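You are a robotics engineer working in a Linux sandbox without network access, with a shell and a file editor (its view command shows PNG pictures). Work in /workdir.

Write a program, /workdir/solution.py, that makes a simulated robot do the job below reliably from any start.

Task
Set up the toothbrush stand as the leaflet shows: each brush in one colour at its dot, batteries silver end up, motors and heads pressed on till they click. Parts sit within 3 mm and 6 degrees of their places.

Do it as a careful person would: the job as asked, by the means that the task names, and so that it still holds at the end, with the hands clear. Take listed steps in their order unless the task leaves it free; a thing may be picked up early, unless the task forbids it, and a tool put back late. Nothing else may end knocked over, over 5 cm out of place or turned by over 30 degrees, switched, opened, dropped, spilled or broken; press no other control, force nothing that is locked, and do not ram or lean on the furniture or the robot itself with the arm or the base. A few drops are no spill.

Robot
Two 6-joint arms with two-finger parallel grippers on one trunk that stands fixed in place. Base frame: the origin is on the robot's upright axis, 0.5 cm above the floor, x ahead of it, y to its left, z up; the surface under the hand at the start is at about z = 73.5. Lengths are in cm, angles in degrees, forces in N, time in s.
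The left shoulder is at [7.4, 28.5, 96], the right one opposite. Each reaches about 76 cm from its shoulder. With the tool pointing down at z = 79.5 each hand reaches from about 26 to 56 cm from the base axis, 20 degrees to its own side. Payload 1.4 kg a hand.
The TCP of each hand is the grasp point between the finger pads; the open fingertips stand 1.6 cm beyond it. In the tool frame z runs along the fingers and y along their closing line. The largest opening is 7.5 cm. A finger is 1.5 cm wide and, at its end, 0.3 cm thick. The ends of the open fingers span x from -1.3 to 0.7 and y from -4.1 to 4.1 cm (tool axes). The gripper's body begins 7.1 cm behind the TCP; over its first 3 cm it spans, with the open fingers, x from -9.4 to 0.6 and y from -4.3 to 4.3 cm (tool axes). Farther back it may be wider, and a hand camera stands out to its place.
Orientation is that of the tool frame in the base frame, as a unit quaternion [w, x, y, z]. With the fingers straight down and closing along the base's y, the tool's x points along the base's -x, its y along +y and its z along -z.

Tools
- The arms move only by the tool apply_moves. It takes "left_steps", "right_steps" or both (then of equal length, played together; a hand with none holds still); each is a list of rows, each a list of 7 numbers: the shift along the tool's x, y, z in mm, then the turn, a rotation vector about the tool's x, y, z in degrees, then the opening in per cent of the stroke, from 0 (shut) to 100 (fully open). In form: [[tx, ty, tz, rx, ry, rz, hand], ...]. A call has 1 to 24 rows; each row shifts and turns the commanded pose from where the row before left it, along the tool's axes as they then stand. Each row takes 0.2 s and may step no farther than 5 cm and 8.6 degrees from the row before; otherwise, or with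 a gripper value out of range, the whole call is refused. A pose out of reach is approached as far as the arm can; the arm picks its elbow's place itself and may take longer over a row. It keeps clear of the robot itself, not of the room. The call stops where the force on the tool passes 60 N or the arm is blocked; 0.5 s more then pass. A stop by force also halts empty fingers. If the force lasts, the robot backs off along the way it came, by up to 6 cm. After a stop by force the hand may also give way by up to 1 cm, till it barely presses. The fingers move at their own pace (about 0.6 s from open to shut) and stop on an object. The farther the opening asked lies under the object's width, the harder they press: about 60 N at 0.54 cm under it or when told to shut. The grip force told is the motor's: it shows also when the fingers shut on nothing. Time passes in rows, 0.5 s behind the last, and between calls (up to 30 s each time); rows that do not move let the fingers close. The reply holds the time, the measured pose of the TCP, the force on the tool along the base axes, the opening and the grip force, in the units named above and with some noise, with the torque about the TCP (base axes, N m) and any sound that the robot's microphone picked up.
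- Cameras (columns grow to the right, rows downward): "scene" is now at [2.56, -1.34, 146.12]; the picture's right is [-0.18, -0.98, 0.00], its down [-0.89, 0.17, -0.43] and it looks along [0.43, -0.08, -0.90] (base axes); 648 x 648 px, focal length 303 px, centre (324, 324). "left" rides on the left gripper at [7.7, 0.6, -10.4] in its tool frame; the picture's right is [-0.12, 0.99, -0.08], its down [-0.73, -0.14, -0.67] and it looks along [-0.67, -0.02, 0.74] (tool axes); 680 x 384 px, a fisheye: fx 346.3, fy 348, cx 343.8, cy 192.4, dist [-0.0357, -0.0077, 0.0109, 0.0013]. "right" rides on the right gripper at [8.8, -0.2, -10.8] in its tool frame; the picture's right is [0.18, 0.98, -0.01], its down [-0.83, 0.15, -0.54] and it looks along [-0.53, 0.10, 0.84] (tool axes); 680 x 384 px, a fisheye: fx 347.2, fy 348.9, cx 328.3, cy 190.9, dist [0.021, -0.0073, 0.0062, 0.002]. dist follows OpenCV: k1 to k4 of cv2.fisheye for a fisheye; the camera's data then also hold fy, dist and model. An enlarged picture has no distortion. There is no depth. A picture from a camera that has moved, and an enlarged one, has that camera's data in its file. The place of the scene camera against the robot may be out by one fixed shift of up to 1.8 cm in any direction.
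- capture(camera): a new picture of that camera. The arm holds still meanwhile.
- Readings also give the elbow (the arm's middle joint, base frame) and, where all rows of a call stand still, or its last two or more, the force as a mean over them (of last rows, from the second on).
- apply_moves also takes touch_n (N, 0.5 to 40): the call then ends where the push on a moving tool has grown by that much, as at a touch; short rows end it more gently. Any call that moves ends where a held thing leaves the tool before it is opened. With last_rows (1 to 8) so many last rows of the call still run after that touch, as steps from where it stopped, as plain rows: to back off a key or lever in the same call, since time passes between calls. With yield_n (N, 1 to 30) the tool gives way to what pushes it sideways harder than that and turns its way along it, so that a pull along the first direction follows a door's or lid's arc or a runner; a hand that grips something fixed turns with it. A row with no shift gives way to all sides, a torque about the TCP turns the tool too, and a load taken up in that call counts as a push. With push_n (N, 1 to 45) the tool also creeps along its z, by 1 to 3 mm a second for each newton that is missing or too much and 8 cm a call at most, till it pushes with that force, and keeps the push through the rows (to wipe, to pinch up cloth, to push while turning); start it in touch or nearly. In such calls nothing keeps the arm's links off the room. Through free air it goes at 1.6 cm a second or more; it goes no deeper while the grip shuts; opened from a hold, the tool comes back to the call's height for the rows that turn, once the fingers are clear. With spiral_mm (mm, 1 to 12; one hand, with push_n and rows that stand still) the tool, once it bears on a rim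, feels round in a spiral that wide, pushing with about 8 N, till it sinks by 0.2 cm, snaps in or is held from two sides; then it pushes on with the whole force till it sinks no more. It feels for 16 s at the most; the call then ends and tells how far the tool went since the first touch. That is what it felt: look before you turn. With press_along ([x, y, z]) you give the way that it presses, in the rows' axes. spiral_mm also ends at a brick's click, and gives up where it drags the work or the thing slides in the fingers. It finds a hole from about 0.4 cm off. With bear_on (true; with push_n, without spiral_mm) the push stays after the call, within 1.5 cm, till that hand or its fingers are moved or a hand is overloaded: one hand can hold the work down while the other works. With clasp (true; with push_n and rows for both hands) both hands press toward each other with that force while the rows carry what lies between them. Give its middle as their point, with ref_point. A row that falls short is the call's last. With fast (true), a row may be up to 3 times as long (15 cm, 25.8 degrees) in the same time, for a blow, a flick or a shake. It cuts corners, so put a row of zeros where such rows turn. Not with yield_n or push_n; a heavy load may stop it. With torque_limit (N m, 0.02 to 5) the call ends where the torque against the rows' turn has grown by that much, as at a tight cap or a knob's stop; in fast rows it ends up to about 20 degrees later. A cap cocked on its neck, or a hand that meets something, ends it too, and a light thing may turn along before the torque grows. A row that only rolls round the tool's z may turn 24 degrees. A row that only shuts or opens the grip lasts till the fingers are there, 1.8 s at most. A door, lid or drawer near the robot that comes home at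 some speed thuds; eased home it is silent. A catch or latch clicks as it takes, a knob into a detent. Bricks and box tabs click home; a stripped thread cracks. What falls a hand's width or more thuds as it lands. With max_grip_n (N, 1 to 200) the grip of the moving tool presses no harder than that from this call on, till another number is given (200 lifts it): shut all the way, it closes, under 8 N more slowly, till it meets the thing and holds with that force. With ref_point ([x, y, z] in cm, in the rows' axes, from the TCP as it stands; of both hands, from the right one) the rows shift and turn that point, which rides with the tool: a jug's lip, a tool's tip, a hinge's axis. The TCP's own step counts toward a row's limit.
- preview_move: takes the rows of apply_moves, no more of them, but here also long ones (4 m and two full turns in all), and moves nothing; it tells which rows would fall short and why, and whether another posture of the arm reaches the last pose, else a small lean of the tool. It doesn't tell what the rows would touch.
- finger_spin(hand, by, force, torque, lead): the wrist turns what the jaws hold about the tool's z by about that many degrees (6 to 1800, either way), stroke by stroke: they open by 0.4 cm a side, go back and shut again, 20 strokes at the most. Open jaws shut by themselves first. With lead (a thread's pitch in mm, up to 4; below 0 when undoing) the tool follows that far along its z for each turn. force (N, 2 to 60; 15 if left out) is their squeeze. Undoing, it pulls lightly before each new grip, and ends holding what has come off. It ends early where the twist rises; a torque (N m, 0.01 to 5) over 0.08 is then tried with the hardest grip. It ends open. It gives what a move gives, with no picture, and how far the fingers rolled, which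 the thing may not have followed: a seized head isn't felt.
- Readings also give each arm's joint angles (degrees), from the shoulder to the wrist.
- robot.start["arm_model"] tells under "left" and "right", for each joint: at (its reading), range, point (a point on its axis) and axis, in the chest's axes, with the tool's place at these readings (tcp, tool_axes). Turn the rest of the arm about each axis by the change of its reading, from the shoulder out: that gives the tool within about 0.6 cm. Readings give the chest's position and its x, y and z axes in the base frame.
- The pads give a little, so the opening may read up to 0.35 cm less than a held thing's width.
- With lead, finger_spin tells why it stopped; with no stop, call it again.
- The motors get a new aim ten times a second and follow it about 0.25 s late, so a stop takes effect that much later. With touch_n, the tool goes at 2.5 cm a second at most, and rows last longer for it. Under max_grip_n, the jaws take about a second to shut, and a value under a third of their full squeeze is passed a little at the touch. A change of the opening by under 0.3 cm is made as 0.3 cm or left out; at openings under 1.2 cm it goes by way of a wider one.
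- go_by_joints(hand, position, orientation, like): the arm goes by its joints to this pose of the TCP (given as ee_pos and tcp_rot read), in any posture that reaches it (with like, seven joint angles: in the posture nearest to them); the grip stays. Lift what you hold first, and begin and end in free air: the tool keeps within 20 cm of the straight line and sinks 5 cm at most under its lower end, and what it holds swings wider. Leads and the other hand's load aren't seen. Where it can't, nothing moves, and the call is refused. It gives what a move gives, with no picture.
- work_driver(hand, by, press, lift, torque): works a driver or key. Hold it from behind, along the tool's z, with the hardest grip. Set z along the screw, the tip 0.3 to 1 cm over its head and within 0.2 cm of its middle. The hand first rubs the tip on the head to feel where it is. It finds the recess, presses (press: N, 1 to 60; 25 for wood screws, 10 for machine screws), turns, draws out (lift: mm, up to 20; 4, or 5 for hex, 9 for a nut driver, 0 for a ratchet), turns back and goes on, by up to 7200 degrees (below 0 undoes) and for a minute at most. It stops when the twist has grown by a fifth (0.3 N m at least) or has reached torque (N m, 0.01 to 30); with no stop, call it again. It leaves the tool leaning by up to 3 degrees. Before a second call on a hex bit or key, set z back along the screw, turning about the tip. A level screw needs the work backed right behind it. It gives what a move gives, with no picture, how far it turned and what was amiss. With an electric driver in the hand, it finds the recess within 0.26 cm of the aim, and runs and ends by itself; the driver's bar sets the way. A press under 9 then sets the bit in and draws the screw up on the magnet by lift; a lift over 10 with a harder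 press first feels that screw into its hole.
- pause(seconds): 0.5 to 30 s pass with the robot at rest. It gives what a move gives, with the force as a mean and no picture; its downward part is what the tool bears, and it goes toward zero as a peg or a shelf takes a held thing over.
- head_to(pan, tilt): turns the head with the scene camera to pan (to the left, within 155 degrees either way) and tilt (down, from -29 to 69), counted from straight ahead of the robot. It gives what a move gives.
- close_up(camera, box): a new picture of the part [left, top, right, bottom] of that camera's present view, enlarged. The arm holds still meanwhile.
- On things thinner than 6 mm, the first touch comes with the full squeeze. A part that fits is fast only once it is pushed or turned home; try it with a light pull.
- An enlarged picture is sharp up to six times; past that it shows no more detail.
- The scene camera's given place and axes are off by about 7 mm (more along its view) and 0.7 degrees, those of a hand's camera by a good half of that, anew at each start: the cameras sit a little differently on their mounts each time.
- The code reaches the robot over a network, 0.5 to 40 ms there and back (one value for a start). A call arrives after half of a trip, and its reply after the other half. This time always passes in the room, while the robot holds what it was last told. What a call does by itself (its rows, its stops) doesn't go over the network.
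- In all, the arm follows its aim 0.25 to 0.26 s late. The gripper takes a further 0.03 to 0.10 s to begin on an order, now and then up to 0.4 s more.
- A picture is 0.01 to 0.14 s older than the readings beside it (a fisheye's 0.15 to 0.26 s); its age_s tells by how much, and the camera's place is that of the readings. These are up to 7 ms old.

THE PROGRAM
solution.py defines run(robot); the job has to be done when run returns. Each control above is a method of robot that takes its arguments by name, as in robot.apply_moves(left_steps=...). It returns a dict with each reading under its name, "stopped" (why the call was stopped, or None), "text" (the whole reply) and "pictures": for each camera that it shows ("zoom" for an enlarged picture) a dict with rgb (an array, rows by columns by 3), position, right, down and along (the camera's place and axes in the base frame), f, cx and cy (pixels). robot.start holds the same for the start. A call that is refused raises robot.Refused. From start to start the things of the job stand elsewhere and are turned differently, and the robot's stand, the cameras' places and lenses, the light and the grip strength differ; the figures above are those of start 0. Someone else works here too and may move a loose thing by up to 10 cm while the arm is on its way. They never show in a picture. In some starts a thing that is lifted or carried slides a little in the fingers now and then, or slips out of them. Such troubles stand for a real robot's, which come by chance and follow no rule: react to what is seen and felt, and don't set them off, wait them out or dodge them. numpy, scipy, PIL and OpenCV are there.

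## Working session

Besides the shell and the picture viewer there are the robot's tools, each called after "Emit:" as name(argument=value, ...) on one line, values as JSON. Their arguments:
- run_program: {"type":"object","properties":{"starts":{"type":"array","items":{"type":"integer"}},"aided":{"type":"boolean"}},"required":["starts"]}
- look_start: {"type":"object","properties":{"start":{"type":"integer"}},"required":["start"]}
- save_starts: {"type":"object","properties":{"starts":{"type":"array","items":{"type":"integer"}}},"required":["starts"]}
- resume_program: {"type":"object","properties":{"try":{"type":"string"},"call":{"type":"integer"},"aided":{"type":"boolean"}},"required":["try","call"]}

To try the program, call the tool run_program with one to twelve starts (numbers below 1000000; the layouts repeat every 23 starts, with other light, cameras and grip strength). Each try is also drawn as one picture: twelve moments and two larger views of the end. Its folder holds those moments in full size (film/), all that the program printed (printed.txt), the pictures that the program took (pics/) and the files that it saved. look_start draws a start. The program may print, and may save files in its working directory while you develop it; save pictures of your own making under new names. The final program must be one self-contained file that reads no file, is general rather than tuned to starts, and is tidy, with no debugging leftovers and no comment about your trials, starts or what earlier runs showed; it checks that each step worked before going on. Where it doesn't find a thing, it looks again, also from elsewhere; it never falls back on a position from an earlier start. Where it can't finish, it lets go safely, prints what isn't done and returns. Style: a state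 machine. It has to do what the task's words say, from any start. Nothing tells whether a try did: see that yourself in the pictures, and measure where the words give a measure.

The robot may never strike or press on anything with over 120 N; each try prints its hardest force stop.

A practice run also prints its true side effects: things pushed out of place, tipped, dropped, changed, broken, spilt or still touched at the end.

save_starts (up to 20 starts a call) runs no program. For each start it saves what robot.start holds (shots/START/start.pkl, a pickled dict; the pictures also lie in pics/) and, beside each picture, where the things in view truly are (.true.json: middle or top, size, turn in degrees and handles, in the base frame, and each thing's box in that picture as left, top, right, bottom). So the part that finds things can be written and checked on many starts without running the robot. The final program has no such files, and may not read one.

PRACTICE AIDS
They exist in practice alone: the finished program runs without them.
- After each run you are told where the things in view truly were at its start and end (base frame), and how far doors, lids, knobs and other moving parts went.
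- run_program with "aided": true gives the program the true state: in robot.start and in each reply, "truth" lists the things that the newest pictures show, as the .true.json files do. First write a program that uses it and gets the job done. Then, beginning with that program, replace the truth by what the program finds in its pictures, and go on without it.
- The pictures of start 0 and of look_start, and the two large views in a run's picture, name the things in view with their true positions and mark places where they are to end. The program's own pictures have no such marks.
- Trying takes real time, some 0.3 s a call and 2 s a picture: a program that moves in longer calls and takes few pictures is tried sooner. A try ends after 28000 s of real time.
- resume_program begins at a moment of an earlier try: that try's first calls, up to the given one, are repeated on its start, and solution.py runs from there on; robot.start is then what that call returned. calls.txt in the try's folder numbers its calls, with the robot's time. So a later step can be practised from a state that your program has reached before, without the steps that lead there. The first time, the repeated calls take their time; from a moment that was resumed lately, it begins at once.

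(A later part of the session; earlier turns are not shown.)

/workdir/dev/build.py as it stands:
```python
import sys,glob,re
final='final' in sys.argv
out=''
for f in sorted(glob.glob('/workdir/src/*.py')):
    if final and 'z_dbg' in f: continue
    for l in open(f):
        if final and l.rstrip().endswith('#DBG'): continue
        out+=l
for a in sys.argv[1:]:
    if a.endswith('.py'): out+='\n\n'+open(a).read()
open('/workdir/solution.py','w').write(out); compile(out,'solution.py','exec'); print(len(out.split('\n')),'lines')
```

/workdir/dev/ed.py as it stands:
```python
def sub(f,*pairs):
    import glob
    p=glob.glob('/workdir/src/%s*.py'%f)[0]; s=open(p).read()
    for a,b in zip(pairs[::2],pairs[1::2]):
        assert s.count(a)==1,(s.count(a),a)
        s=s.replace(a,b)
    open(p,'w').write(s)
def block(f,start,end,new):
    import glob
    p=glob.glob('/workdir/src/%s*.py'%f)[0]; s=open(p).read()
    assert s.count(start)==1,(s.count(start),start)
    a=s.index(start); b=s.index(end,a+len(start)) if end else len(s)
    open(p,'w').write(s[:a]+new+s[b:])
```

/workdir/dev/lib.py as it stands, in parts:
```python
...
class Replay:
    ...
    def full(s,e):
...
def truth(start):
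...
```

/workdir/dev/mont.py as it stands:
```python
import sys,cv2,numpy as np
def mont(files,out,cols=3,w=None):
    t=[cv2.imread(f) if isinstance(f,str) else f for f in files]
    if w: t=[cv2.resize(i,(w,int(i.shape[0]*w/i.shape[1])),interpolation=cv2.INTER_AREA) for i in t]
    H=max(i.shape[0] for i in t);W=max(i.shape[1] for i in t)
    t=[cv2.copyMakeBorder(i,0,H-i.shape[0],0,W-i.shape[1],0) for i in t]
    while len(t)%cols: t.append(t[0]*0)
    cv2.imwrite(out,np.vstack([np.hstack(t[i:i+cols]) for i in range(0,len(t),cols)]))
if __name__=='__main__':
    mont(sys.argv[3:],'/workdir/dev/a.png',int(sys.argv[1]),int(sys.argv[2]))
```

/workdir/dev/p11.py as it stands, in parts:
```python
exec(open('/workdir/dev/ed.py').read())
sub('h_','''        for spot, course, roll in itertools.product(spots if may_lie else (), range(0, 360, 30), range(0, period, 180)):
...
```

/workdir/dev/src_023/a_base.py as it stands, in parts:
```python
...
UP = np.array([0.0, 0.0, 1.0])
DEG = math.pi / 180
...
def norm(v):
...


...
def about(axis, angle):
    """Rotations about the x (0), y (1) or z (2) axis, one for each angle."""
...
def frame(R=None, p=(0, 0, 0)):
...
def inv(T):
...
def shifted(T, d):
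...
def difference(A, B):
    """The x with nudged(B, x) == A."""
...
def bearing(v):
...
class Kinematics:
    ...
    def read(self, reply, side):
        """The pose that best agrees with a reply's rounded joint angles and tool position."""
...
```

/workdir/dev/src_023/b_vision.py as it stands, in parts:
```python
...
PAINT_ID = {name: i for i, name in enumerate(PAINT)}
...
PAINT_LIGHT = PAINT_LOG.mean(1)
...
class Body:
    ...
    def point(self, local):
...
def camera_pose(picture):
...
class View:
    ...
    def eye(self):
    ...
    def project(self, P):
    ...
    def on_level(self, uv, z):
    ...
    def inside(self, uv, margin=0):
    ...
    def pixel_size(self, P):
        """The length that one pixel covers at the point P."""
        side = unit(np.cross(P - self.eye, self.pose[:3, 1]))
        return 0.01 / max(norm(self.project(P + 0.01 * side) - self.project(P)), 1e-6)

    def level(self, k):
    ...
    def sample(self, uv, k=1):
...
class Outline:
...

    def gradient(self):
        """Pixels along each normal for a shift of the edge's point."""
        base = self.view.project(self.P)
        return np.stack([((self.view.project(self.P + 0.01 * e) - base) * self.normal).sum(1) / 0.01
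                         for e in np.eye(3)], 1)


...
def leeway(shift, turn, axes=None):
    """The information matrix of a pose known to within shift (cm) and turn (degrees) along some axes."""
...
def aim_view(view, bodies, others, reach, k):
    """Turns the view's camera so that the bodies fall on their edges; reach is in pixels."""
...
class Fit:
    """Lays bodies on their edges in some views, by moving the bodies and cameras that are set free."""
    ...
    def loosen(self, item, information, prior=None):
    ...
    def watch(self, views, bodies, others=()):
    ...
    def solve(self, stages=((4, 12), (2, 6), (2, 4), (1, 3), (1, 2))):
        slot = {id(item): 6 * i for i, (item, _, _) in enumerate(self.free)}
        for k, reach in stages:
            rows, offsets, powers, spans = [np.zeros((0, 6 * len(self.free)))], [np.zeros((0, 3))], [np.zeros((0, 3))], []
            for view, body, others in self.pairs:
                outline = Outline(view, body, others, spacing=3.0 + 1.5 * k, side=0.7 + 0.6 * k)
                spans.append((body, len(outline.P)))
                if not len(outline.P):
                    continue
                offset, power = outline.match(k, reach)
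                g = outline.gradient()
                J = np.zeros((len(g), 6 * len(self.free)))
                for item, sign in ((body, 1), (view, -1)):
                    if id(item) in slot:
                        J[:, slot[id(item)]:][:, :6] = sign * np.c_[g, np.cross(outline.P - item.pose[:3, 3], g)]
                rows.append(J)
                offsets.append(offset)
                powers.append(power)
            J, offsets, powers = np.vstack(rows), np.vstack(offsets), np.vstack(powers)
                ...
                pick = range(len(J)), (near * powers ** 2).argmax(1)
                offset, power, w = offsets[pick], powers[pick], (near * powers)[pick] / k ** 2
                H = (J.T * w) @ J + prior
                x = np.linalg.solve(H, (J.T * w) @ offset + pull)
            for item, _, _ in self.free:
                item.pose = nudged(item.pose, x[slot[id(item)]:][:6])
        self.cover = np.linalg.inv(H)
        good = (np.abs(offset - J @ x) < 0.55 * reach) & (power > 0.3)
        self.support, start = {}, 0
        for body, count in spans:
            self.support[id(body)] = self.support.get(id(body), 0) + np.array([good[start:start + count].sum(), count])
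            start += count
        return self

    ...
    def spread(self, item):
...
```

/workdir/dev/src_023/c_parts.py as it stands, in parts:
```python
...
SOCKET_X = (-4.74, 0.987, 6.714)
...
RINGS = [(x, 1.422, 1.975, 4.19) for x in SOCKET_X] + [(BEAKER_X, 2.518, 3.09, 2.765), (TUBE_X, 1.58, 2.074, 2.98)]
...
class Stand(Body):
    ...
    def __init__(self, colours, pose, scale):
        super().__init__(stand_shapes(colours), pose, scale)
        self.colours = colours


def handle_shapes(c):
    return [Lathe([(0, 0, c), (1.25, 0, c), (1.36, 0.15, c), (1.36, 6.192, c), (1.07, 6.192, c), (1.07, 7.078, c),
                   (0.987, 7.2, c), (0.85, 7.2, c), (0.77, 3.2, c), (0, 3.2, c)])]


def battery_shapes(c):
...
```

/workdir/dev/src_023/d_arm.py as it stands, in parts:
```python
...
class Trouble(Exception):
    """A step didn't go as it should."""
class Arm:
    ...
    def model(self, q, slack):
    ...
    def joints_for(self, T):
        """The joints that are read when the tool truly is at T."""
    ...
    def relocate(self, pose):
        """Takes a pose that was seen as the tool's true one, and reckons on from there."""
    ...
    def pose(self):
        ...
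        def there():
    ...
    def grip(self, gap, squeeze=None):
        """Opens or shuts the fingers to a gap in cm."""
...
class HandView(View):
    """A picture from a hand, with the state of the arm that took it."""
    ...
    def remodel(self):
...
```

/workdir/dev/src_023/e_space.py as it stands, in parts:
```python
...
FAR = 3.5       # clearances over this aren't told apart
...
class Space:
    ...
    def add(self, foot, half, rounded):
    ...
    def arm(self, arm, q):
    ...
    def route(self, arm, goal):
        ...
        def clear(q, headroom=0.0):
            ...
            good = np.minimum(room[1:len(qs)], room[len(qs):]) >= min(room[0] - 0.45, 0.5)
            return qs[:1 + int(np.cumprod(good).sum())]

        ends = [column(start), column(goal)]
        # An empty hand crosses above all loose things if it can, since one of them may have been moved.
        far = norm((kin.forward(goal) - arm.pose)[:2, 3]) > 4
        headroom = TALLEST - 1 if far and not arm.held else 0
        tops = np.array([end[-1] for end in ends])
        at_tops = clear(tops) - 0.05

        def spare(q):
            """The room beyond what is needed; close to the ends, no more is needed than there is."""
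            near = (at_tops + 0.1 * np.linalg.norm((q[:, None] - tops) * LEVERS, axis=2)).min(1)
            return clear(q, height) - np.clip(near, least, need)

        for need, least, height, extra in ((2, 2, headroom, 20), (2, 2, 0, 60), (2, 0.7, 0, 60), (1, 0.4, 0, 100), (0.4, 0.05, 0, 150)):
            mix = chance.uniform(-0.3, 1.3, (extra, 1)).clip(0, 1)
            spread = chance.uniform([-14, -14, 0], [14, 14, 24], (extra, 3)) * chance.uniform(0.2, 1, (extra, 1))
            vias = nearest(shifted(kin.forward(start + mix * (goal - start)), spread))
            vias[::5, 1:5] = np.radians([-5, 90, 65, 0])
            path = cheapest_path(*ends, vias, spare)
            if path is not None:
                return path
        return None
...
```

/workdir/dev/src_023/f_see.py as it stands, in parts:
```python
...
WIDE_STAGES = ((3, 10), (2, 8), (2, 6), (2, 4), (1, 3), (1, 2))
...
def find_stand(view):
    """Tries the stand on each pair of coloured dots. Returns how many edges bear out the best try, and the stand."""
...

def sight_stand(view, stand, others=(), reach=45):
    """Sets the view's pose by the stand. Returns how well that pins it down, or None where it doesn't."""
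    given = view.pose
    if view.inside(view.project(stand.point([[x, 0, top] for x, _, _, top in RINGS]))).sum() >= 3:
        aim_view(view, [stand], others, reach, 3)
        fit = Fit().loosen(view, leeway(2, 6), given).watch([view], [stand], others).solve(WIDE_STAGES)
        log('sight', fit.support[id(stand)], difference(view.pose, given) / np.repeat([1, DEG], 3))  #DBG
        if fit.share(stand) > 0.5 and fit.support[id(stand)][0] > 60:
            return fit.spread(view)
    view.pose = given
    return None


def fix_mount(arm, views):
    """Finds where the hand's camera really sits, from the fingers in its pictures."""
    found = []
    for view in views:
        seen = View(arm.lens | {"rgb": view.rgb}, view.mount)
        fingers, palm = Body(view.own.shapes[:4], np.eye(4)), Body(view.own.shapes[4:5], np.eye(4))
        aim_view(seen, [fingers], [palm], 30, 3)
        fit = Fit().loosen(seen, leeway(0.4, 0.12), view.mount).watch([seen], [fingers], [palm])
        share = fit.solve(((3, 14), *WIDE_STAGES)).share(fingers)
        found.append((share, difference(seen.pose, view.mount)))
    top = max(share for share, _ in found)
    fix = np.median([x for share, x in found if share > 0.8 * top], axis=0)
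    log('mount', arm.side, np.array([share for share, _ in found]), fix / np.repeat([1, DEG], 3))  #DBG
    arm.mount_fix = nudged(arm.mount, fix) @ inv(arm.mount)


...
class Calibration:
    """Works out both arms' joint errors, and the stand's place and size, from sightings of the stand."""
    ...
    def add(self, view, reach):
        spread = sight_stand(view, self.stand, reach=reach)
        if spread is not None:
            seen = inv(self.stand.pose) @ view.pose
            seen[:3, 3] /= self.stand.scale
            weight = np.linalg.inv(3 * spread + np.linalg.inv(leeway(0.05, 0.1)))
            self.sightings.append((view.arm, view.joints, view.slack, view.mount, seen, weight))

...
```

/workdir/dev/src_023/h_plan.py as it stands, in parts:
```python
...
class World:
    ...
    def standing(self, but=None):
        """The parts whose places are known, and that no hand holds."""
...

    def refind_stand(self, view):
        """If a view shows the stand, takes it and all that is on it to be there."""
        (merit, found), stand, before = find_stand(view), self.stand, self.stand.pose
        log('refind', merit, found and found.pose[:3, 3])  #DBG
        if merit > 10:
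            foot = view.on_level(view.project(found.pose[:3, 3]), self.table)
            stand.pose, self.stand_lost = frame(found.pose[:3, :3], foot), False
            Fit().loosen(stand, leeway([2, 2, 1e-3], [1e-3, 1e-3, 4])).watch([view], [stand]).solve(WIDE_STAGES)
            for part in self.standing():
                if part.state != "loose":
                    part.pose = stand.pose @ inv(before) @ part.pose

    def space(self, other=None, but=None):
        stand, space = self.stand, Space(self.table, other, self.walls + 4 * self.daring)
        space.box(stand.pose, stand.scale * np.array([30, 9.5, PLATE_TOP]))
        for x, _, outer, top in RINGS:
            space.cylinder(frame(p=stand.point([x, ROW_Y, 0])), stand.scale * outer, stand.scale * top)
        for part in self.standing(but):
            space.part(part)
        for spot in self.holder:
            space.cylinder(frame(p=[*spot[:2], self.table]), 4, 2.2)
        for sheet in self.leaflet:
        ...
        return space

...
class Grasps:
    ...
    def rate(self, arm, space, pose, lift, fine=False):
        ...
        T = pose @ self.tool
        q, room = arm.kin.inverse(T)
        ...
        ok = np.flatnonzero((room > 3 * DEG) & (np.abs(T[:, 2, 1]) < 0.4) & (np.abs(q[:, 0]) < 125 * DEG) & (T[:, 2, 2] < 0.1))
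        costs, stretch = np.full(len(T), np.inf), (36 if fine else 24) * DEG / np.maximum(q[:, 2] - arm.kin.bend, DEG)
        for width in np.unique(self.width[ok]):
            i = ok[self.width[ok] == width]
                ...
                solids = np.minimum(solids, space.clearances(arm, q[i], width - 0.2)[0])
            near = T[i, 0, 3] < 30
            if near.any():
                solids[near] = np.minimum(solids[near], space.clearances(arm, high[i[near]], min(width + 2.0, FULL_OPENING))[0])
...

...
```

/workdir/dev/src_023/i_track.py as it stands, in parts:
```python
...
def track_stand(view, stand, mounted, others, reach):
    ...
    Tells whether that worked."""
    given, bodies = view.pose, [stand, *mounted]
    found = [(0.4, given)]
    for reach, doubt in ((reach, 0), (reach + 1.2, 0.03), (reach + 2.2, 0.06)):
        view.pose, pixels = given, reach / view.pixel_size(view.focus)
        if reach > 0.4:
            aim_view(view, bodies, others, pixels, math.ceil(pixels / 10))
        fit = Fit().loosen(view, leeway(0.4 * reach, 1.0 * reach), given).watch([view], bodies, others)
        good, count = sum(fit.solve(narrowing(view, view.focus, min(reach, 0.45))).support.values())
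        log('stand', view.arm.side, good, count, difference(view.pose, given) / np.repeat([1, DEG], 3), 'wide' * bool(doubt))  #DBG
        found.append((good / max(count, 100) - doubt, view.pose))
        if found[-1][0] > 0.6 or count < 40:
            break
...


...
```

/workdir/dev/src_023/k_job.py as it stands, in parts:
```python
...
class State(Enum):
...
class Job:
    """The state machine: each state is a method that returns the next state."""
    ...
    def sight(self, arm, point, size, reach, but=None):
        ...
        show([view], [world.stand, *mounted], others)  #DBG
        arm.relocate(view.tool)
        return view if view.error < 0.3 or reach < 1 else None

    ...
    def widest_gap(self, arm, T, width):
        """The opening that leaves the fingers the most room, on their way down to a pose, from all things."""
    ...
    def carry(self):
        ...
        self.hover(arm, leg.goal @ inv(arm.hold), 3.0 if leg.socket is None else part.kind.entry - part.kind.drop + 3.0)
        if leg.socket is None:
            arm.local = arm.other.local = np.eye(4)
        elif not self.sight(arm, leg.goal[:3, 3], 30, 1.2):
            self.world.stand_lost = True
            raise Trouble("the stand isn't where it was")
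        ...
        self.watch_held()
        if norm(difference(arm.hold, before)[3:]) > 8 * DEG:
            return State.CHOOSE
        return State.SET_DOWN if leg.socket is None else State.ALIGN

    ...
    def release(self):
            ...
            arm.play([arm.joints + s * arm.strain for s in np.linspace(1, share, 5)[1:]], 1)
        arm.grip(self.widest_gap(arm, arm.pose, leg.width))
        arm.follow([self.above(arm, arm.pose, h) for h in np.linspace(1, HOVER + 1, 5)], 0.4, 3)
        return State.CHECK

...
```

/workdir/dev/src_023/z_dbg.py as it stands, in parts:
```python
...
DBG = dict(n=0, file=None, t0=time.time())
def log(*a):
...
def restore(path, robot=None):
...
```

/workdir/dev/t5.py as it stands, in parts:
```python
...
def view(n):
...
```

```bash
cd /workdir && cat > dev/p12.py <<'E'
exec(open('/workdir/dev/ed.py').read())
sub('b_',
'''        return 0.01 / max(norm(self.project(P + 0.01 * side) - self.project(P)), 1e-6)
''','''        return 0.01 / np.clip(norm(self.project(P + 0.01 * side) - self.project(P)), 1e-6, 0.025 * self.f[0] / norm(P - self.eye))
''',
'''    def gradient(self):
''','''    def burnt(self):
        """Which edges can't show, since they part pale paints where the picture is burnt out."""
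        sides = self.view.project(self.P)[:, None] + [[3], [-3]] * self.normal[:, None]
        pale = PAINT_LIGHT[self.paints].min(1) >= PAINT_LIGHT[PAINT_ID["table"]]
        return pale & (self.view.sample(sides).min((1, 2)) > 0.88)

    def gradient(self):
''',
'''                spans.append((body, len(outline.P)))
                if not len(outline.P):
                    continue
''','''                if not len(outline.P):
                    continue
                outlines.append(outline)
''',
'''            rows, offsets, powers, spans = [np''','''            rows, offsets, powers, outlines = [np''',
'''        self.support, start = {}, 0
        for body, count in spans:
            self.support[id(body)] = self.support.get(id(body), 0) + np.array([good[start:start + count].sum(), count])
            start += count
''','''        self.support = {id(body): np.zeros(2, int) for _, body, _ in self.pairs}
        for outline in outlines:
            own, good = np.split(good, [len(outline.P)])
            self.support[id(outline.body)] += own.sum(), len(own) - int(0.8 * (outline.burnt() & ~own).sum())
''')
block('f_','def sight_stand(','def fix_mount','''def guesses(view, stand):
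    """Poses that a view of the stand may have: as given, as the dots suggest, and with each socket taken for the next."""
    given = view.pose
    yield given
    view.pose = given
    found = find_stand(view)[1]
    if found and norm(difference(found.pose, stand.pose) * [1, 1, 0, 0, 0, 40]) < 15:
        seen = inv(found.pose) @ given
        yield stand.pose @ frame(seen[:3, :3], seen[:3, 3] * stand.scale / found.scale)
    for way in (1, -1):
        yield shifted(given, way * stand.pitch)


def sight_stand(view, stand, reach):
    """Sets the view's pose by the stand. Returns how well that pins it down, or None where it doesn't."""
    found = [(0.55, view.pose, None)]
    if view.inside(view.project(stand.point([[x, 0, top] for x, _, _, top in RINGS]))).sum() >= 3:
        for view.pose in guesses(view, stand):
            fit = Fit().loosen(view, leeway(2, 6)).watch([view], [stand])
            aim_view(view, [stand], (), reach, 3)
            good, count = fit.solve(WIDE_STAGES).support[id(stand)]
            log('sight' if len(found) == 1 else 'resight', fit.support[id(stand)], difference(view.pose, found[0][1]) / np.repeat([1, DEG], 3))  #DBG
            found.append((good / max(count, 110), view.pose, fit.spread(view)))
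            if found[-1][0] > 0.72:
                break
    _, view.pose, spread = max(found, key=lambda f: f[0])
    return spread


''')
sub('f_','sight_stand(view, self.stand, reach=reach)','sight_stand(view, self.stand, reach)')
sub('c_','''        self.colours = colours

''','''        self.colours = colours

    @property
    def pitch(self):
        """The step from one socket to the next."""
        return self.scale * (SOCKET_X[1] - SOCKET_X[0]) * self.pose[:3, 0]

''')
sub('i_','''    for reach, doubt in ((reach, 0), (reach + 1.2, 0.03), (reach + 2.2, 0.06)):
        view.pose, pixels = given, reach / view.pixel_size(view.focus)
        if reach > 0.4:
            aim_view(view, bodies, others, pixels, math.ceil(pixels / 10))
        fit = Fit().loosen(view, leeway(0.4 * reach, 1.0 * reach), given).watch([view], bodies, others)
''','''    tries = [(reach, 0, 0), (reach + 1.2, 0, 0.04), (reach + 2.2, 0, 0.08)] + [(2.4, 1, 0.12), (2.4, -1, 0.12)] * (reach >= 1)
    for reach, sockets, doubt in tries:
        view.pose, pixels = shifted(given, sockets * stand.pitch), reach / pixel
        fit = Fit().loosen(view, leeway(0.4 * reach, 1.0 * reach)).watch([view], bodies, others)
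        if reach > 0.4:
            aim_view(view, bodies, others, pixels, math.ceil(pixels / 10))
''','''    given, bodies = view.pose, [stand, *mounted]
''','''    given, bodies, pixel = view.pose, [stand, *mounted], view.pixel_size(view.focus)
''','''        if found[-1][0] > 0.6 or count < 40:''','''        if found[-1][0] > (0.68 if len(tries) > 3 else 0.6) or count < 40:''')
sub('h_','''            near = T[i, 0, 3] < 30
''','''            near = T[i, 0, 3] < 42      # to the robot's shelf and the other hand
''')
block('h_','    def refind_stand','    def space(','''    def move_stand(self, pose):
        """Takes the stand, with all that is on it, to have been pushed to about that pose."""
        before = self.stand.pose
        self.stand.pose, self.stand_lost = frame(about(2, bearing(pose[:3, 0])), [*pose[:2, 3], self.table]), False
        for part in self.standing():
            if part.state != "loose":
                part.pose = self.stand.pose @ inv(before) @ part.pose

    def refind_stand(self, view):
        """If a view shows the stand, takes it to be there."""
        merit, found = find_stand(view)
        log('refind', merit, found and found.pose[:3, 3])  #DBG
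        if merit > 10:
            found.pose[:3, 3], found.scale = view.on_level(view.project(found.pose[:3, 3]), self.table), self.stand.scale
            Fit().loosen(found, leeway([2, 2, 1e-3], [1e-3, 1e-3, 4])).watch([view], [found]).solve(WIDE_STAGES)
            self.move_stand(found.pose)

''')
sub('e_','''        at_tops = clear(tops) - 0.05
''','''        at_tops = np.maximum(clear(tops) - 0.05, [-FAR, 0.05])
''','(0.4, 0.05, 0, 150)','(0.4, -FAR, 0, 150)')
sub('k_','''        arm.relocate(view.tool)
''','''        pushed = arm.model(view.joints, view.slack) @ inv(view.tool) @ world.stand.pose
        if view.error < 0.3 and norm(difference(pushed, world.stand.pose) * [1, 1, 0, 0, 0, 15]) > 2.5:
            world.move_stand(pushed)
            arm.local = arm.other.local = np.eye(4)
            raise Trouble("the stand has been moved")
        arm.relocate(view.tool)
''','''        if norm(difference(arm.hold, before)[3:]) > 8 * DEG:
            return State.CHOOSE
''','''        slip = difference(arm.hold, before)
        fold = arm.joints_for(frame(leg.goal[:3, :3], point) @ inv(arm.hold))[2] - arm.kin.bend
        if norm(slip[3:]) > 8 * DEG or norm(slip[:3]) > 0.15 and fold < 16 * DEG and leg.socket is not None:
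            return State.CHOOSE
''','''        arm.grip(self.widest_gap(arm, arm.pose, leg.width))
''','''        if leg.socket is None:
            arm.grip(leg.width + 0.4)   # a part that wobbles comes to rest between the fingers
        arm.grip(self.widest_gap(arm, arm.pose, leg.width))
''')
sub('h_','''        costs, stretch = np.full(len(T), np.inf), (36 if fine else 24) * DEG / np.maximum(q[:, 2] - arm.kin.bend, DEG)
''','''        elbow = q[:, 2].copy()
        if fine:
            elbow[ok] = arm.joints_for(shifted(T[ok], max(lift - 2.5, 0) % 2.5 * UP))[:, 2]
        costs, stretch = np.full(len(T), np.inf), (32 if fine else 24) * DEG / np.maximum(elbow - arm.kin.bend, 4 * DEG)
''')
E
grep -n "rate(" src/*.py | cut -c1-170
```

```text
src/b_vision.py:9:PAINT_ID = {name: i for i, name in enumerate(PAINT)}
src/b_vision.py:52:        for i, (r, h) in enumerate(self.pts):
src/b_vision.py:111:                 for k, g in enumerate(hull.neighbors[f]) if f < g]
src/b_vision.py:162:    for k, body in enumerate(bodies):
src/b_vision.py:381:        slot = {id(item): 6 * i for i, (item, _, _) in enumerate(self.free)}
src/d_arm.py:54:        for i, at in enumerate((shoulder, elbow, pitch, wrist)):
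src/f_see.py:29:            for i, (x, y, w, h, area) in enumerate(stats) if i and area >= least]
src/f_see.py:128:            for i, arm in enumerate(self.arms):
src/h_plan.py:133:    def rate(self, arm, space, pose, lift, fine=False):
src/h_plan.py:202:                self.takes = {arm: self.rate(self.first, arm, part.swung(self.skew), HOVER, part.state == "placed")
src/h_plan.py:210:    def rate(self, grasps, arm, pose, lift, fine=False):
src/h_plan.py:211:        costs = grasps.rate(arm, self.spaces[arm], pose, lift, fine)
src/h_plan.py:228:                put = self.rate(first, arm, pose, lift, socket is not None)
src/h_plan.py:258:            onward = {arm: every.cost + every.best(np.min([self.rate(every, arm, pose, lift, True) for pose in homes.values()], 0))
src/h_plan.py:261:                rates = {arm: self.rate(every, arm, pose, HOVER) for arm in onward}
src/k_job.py:253:    def calibrate(self):
```

```bash
cd /workdir && sed -i 's/shifted(T\[ok\], max(lift - 2.5, 0) % 2.5 \* UP)/shifted(T[ok], 1.5 * UP)/; s/(32 if fine else 24)/(34 if fine else 24)/' dev/p12.py && python3 dev/p12.py && python3 dev/build.py && python3 dev/t61.py 023_start4:411 023_start7:826,843 023_start2:850 | cut -c1-200; cat > dev/t62.py <<'E'
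# replays survey + calibration from the pictures of a run (the moves are taken as they were)
exec(open('/workdir/dev/lib.py').read())
for run in sorted(glob.glob('/workdir/runs/'+sys.argv[1])):
    DBG['file']=open('/tmp/cal.txt','w'); t0=time.time()
    rp=Replay(run); job=Job(rp); arms={a.side:a for a in job.arms}; views=[]; zooms=[]
    last={s:None for s in arms}
    ref=restore(run+'/job.pkl')
    for e in rp.L[1:70]:
        if not e['r']: continue
        if e['name'] in('capture','close_up'):
            a=arms[e['k']['camera']]; pic=list(rp.full(e)['pictures'].values())[0]
            if e['name']=='capture': a.reading=camera_pose(pic)@inv(a.mount)
            (views if e['name']=='capture' else zooms).append(HandView(pic,a))
            if len(zooms)==6: break
        else:
            for s,a in arms.items():
                if s+'_steps' in e['k'] or e['k'].get('hand')==s:
                    q=a.joints; a.reply=e['r']; a.reading=a.kin.read(e['r'],s); d=a.joints-q; a.slack=np.where(np.abs(d)>.3*DEG,np.sign(d),a.slack)
    for a,b in zip(job.arms,ref.arms): a.mount_fix=b.mount_fix
    stand = max((find_stand(v) for v in views), key=lambda found: found[0])[1]
    cal=Calibration(job.arms,stand)
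    for reach in (45,20):
        cal.sightings.clear()
        for v in views: v.remodel(); cal.add(v,reach)
        cal.solve()
    for v in zooms: v.remodel(); cal.add(v,30)
    cal.solve(); DBG['file'].close()
    L=open('/tmp/cal.txt').read().splitlines()
    if len(sys.argv)>2: print('\n'.join(L))
    t=next(t for k,t in truth(int(run.split('start')[1])).items() if k.endswith('stand'))
    print(run[-12:],len(cal.sightings),sum('resight' in l for l in L),stand.pose[:3,3],'%.3f'%stand.scale,'was',ref.world.stand.pose[:3,3],'%.3f'%ref.world.stand.scale,'true',t['centre'][:2],t['foot_top_z'][0],'%.0fs'%(time.time()-t0),flush=True)
E
python3 dev/t62.py 023_start21 v | cut -c1-150
```

```text
2836 lines
023_start4 411 CARRY start [ 46.98  30.28 127.97  -6.42  44.24  62.91] [38.76 52.21 77.88] (array([-0.14]), array([2.87]))
  goal [ 41.05  46.53 106.56  63.58  18.28 -22.84] [26.18 38.5  79.29] (array([3.5]), array([3.])) 20 0.0s
  goal [ 41.05  41.77 106.42  68.47  18.28 -22.84] [26.18 38.5  82.29] (array([3.5]), array([6.])) 17 0.0s
[0] leg beaker right cost 5.46 g 10.00 0.30 skew 0.00 None [44.    0.   74.49]
023_start7 826 CHOOSE start [   2.9    52.08   71.6    71.57  -52.26 -109.09] [ 47.84 -17.26  83.12] (array([3.5]), array([5.82]))
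  goal [  8.51   3.54 121.11  46.02  -3.67 -21.2 ] [ 32.85 -26.52  88.9 ] (array([3.5]), array([12.75])) 7 0.0s
  goal [  8.51   1.53 116.07  53.06  -3.67 -21.2 ] [ 32.85 -26.52  91.9 ] (array([3.5]), array([15.75])) 6 0.0s
023_start7 843 CARRY start [-55.41  61.95  55.66  23.01  40.68  37.68] [ 33.34 -25.14  83.33] (array([-0.7]), array([1.8]))
  goal [ -7.98  -9.94 150.37  10.86  48.66  53.89] [29.86 16.41 87.22] (array([2.36]), array([5.72])) 2 0.1s
  goal [ -7.98 -14.77 145.87  20.18  48.66  53.89] [29.86 16.41 90.22] (array([2.51]), array([8.72])) None 0.1s
[0] leg green head right cost 6.47 g 25.25 0.30 skew 0.00 None [32.  -4.  72.9]
023_start2 850 CHOOSE start [ 49.73  61.5   26.33  80.77 -23.27 -56.87] [37.07 11.64 91.37] (array([-0.1]), array([12.88]))
  goal [ 42.61  18.54 124.42  11.93  -4.31  -1.38] [31.8  -4.67 81.49] (array([2.28]), array([3.])) 7 0.1s
  goal [ 42.61  14.52 121.52  18.85  -4.31  -1.38] [31.8  -4.67 84.49] (array([2.39]), array([6.])) 4 0.1s
[0] sight [382 432] [-1.54 -0.17  1.83  1.83 -2.64  0.05]
[0] sight [397 414] [-1.87 -0.55  1.72  2.24 -2.57  0.28]
[0] sight [347 405] [-3.06 -0.29  1.85  2.09 -1.57 -0.5 ]
[0] sight [280 349] [-3.37  1.17  1.51  1.92 -1.05 -0.61]
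[0] sight [152 188] [-2.89  1.63  1.67  1.84 -1.21 -0.49]
[0] sight [229 429] [-1.1   1.56  2.08 -2.41  1.27  2.84]
[0] resight [365 392] [-1.05 -4.61  2.26 -2.15  1.53  2.96]
[0] sight [214 379] [-0.05  0.28  2.21 -0.95  2.37  3.07]
[0] resight [325 352] [-0.19 -5.51  2.34 -1.2   2.36  2.99]
[0] sight [131 256] [-1.91 -1.07  0.57 -3.63 -2.44  2.29]
[0] resight [213 239] [ 0.68 -6.26  1.37 -0.86  2.27  3.21]
[0] calibration 8 [37.66 -6.68 74.59] -93.18 0.951 sd [0.38 0.31 0.33 0.38 0.5 ] [-0.48  0.27 -0.18  0.1  -1.98  2.5 ] [ 0.15  0.37 -0.05  2.35  1.07 
[0] sight [382 432] [-0.18 -0.02 -0.01  0.03 -0.34  0.06]
[0] sight [397 414] [-0.25 -0.09 -0.11  0.02 -0.4  -0.04]
[0] sight [349 405] [ 0.    0.03  0.03  0.12 -0.04 -0.04]
[0] sight [280 349] [-0.05  0.15 -0.26 -0.26 -0.2  -0.08]
[0] sight [150 183] [-0.09 -0.03 -0.02  0.02 -0.09  0.07]
[0] sight [283 312] [ 0.29  0.09  0.25 -0.38  0.13  0.2 ]
[0] sight [365 392] [ 0.    0.15  0.06 -0.24  0.05 -0.09]
[0] sight [326 353] [ 0.08  0.1   0.22 -0.09  0.21 -0.08]
[0] sight [213 239] [ 0.12 -0.08 -0.08  0.07  0.14  0.1 ]
[0] calibration 9 [37.57 -6.7  74.67] -93.10 0.949 sd [0.37 0.3  0.3  0.33 0.44] [-0.47  0.27 -0.19  0.14 -1.99  2.42] [ 0.06  0.36 -0.04  2.54  1.09 
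[0] sight [639 798] [-0.25 -0.26  0.05  0.34  0.05  0.15]
[0] sight [686 822] [ 0.2   0.15 -0.37 -0.3  -0.25 -0.19]
[0] sight [628 728] [-0.18 -0.07 -0.1  -0.01 -0.23 -0.04]
[0] sight [446 527] [ 0.23  0.58 -0.74 -1.35  0.58  0.42]
[0] sight [549 707] [ 0.24 -0.22 -0.04  0.1   0.39  0.4 ]
[0] sight [463 543] [ 0.48  0.43 -0.9  -1.37  0.91  0.17]
[0] calibration 15 [37.52 -6.68 74.73] -93.03 0.947 sd [0.33 0.29 0.23 0.29 0.18] [-0.45  0.41 -0.11 -0.11 -1.88  2.39] [-0.04  0.27 -0.02  2.63  0.85
/023_start21 15 3 [37.52 -6.68 74.73] 0.947 was [37.55 -8.9  74.53] 0.954 true [37.9, -6.5] 74.7 6s
```

```bash
cd /workdir && python3 dev/t62.py '02[23]*' | cut -c1-150; df -h /workdir | tail -1; du -sh runs
```

```text
/022_start12 15 0 [35.56 21.01 73.19] 0.974 was [35.53 21.01 73.21] 0.975 true [35.5, 21.0] 73.1 4s
/022_start13 16 0 [44.53  4.66 73.14] 0.981 was [44.46  4.56 73.17] 0.980 true [45.5, 4.6] 73.1 4s
/022_start14 15 3 [40.04 16.15 74.69] 0.962 was [40.07 16.17 74.66] 0.963 true [40.8, 16.8] 74.6 4s
/022_start15 16 0 [44.81  0.38 73.22] 0.922 was [44.9   0.37 73.12] 0.923 true [44.7, 0.4] 73.0 4s
/022_start16 17 0 [45.15 -6.2  73.31] 0.961 was [45.1  -6.16 73.3 ] 0.960 true [45.5, -6.0] 73.1 4s
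/022_start17 16 11 [ 45.74 -22.46  74.07] 0.945 was [ 45.8  -22.44  74.02] 0.946 true [46.9, -22.0] 73.7 6s
/022_start18 14 0 [34.94  1.32 73.94] 0.974 was [34.95  1.27 73.94] 0.972 true [36.2, 1.5] 73.7 4s
/022_start19 14 0 [34.99 -7.48 73.24] 0.986 was [35.02 -7.42 73.25] 0.986 true [34.7, -7.1] 73.3 4s
/022_start20 15 0 [37.77 -2.92 73.46] 0.923 was [37.72 -2.92 73.53] 0.921 true [37.9, -3.6] 73.7 4s
/022_start22 15 0 [35.25 20.02 73.54] 0.953 was [35.24 20.09 73.5 ] 0.954 true [35.5, 20.4] 73.4 4s
/023_start10 15 0 [38.94 10.17 73.28] 0.946 was [38.92 10.16 73.22] 0.945 true [39.2, 10.1] 73.1 4s
/023_start11 16 0 [40.83 -8.19 74.82] 0.932 was [40.89 -8.17 74.81] 0.933 true [41.1, -8.2] 74.8 4s
/023_start12 15 0 [35.56 21.04 73.18] 0.974 was [35.5  21.04 73.17] 0.975 true [35.5, 21.0] 73.1 4s
s/023_start2 15 2 [38.19  5.45 72.85] 0.954 was [38.12  5.45 72.9 ] 0.951 true [38.7, 4.9] 73.1 4s
/023_start21 15 3 [37.52 -6.68 74.73] 0.947 was [37.55 -8.9  74.53] 0.954 true [37.9, -6.5] 74.7 5s
s/023_start3 15 14 [42.46  8.13 74.27] 0.980 was [42.36  8.14 74.26] 0.980 true [43.1, 7.9] 74.2 5s
s/023_start4 14 0 [31.58 12.97 73.18] 0.941 was [31.57 12.94 73.2 ] 0.938 true [31.2, 13.1] 73.0 4s
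s/023_start7 14 0 [30.65  5.3  74.53] 0.949 was [30.66  5.3  74.49] 0.949 true [30.5, 5.4] 74.6 4s
/dev/vda        252G   12G   70G  15% /
9.6G	runs
```

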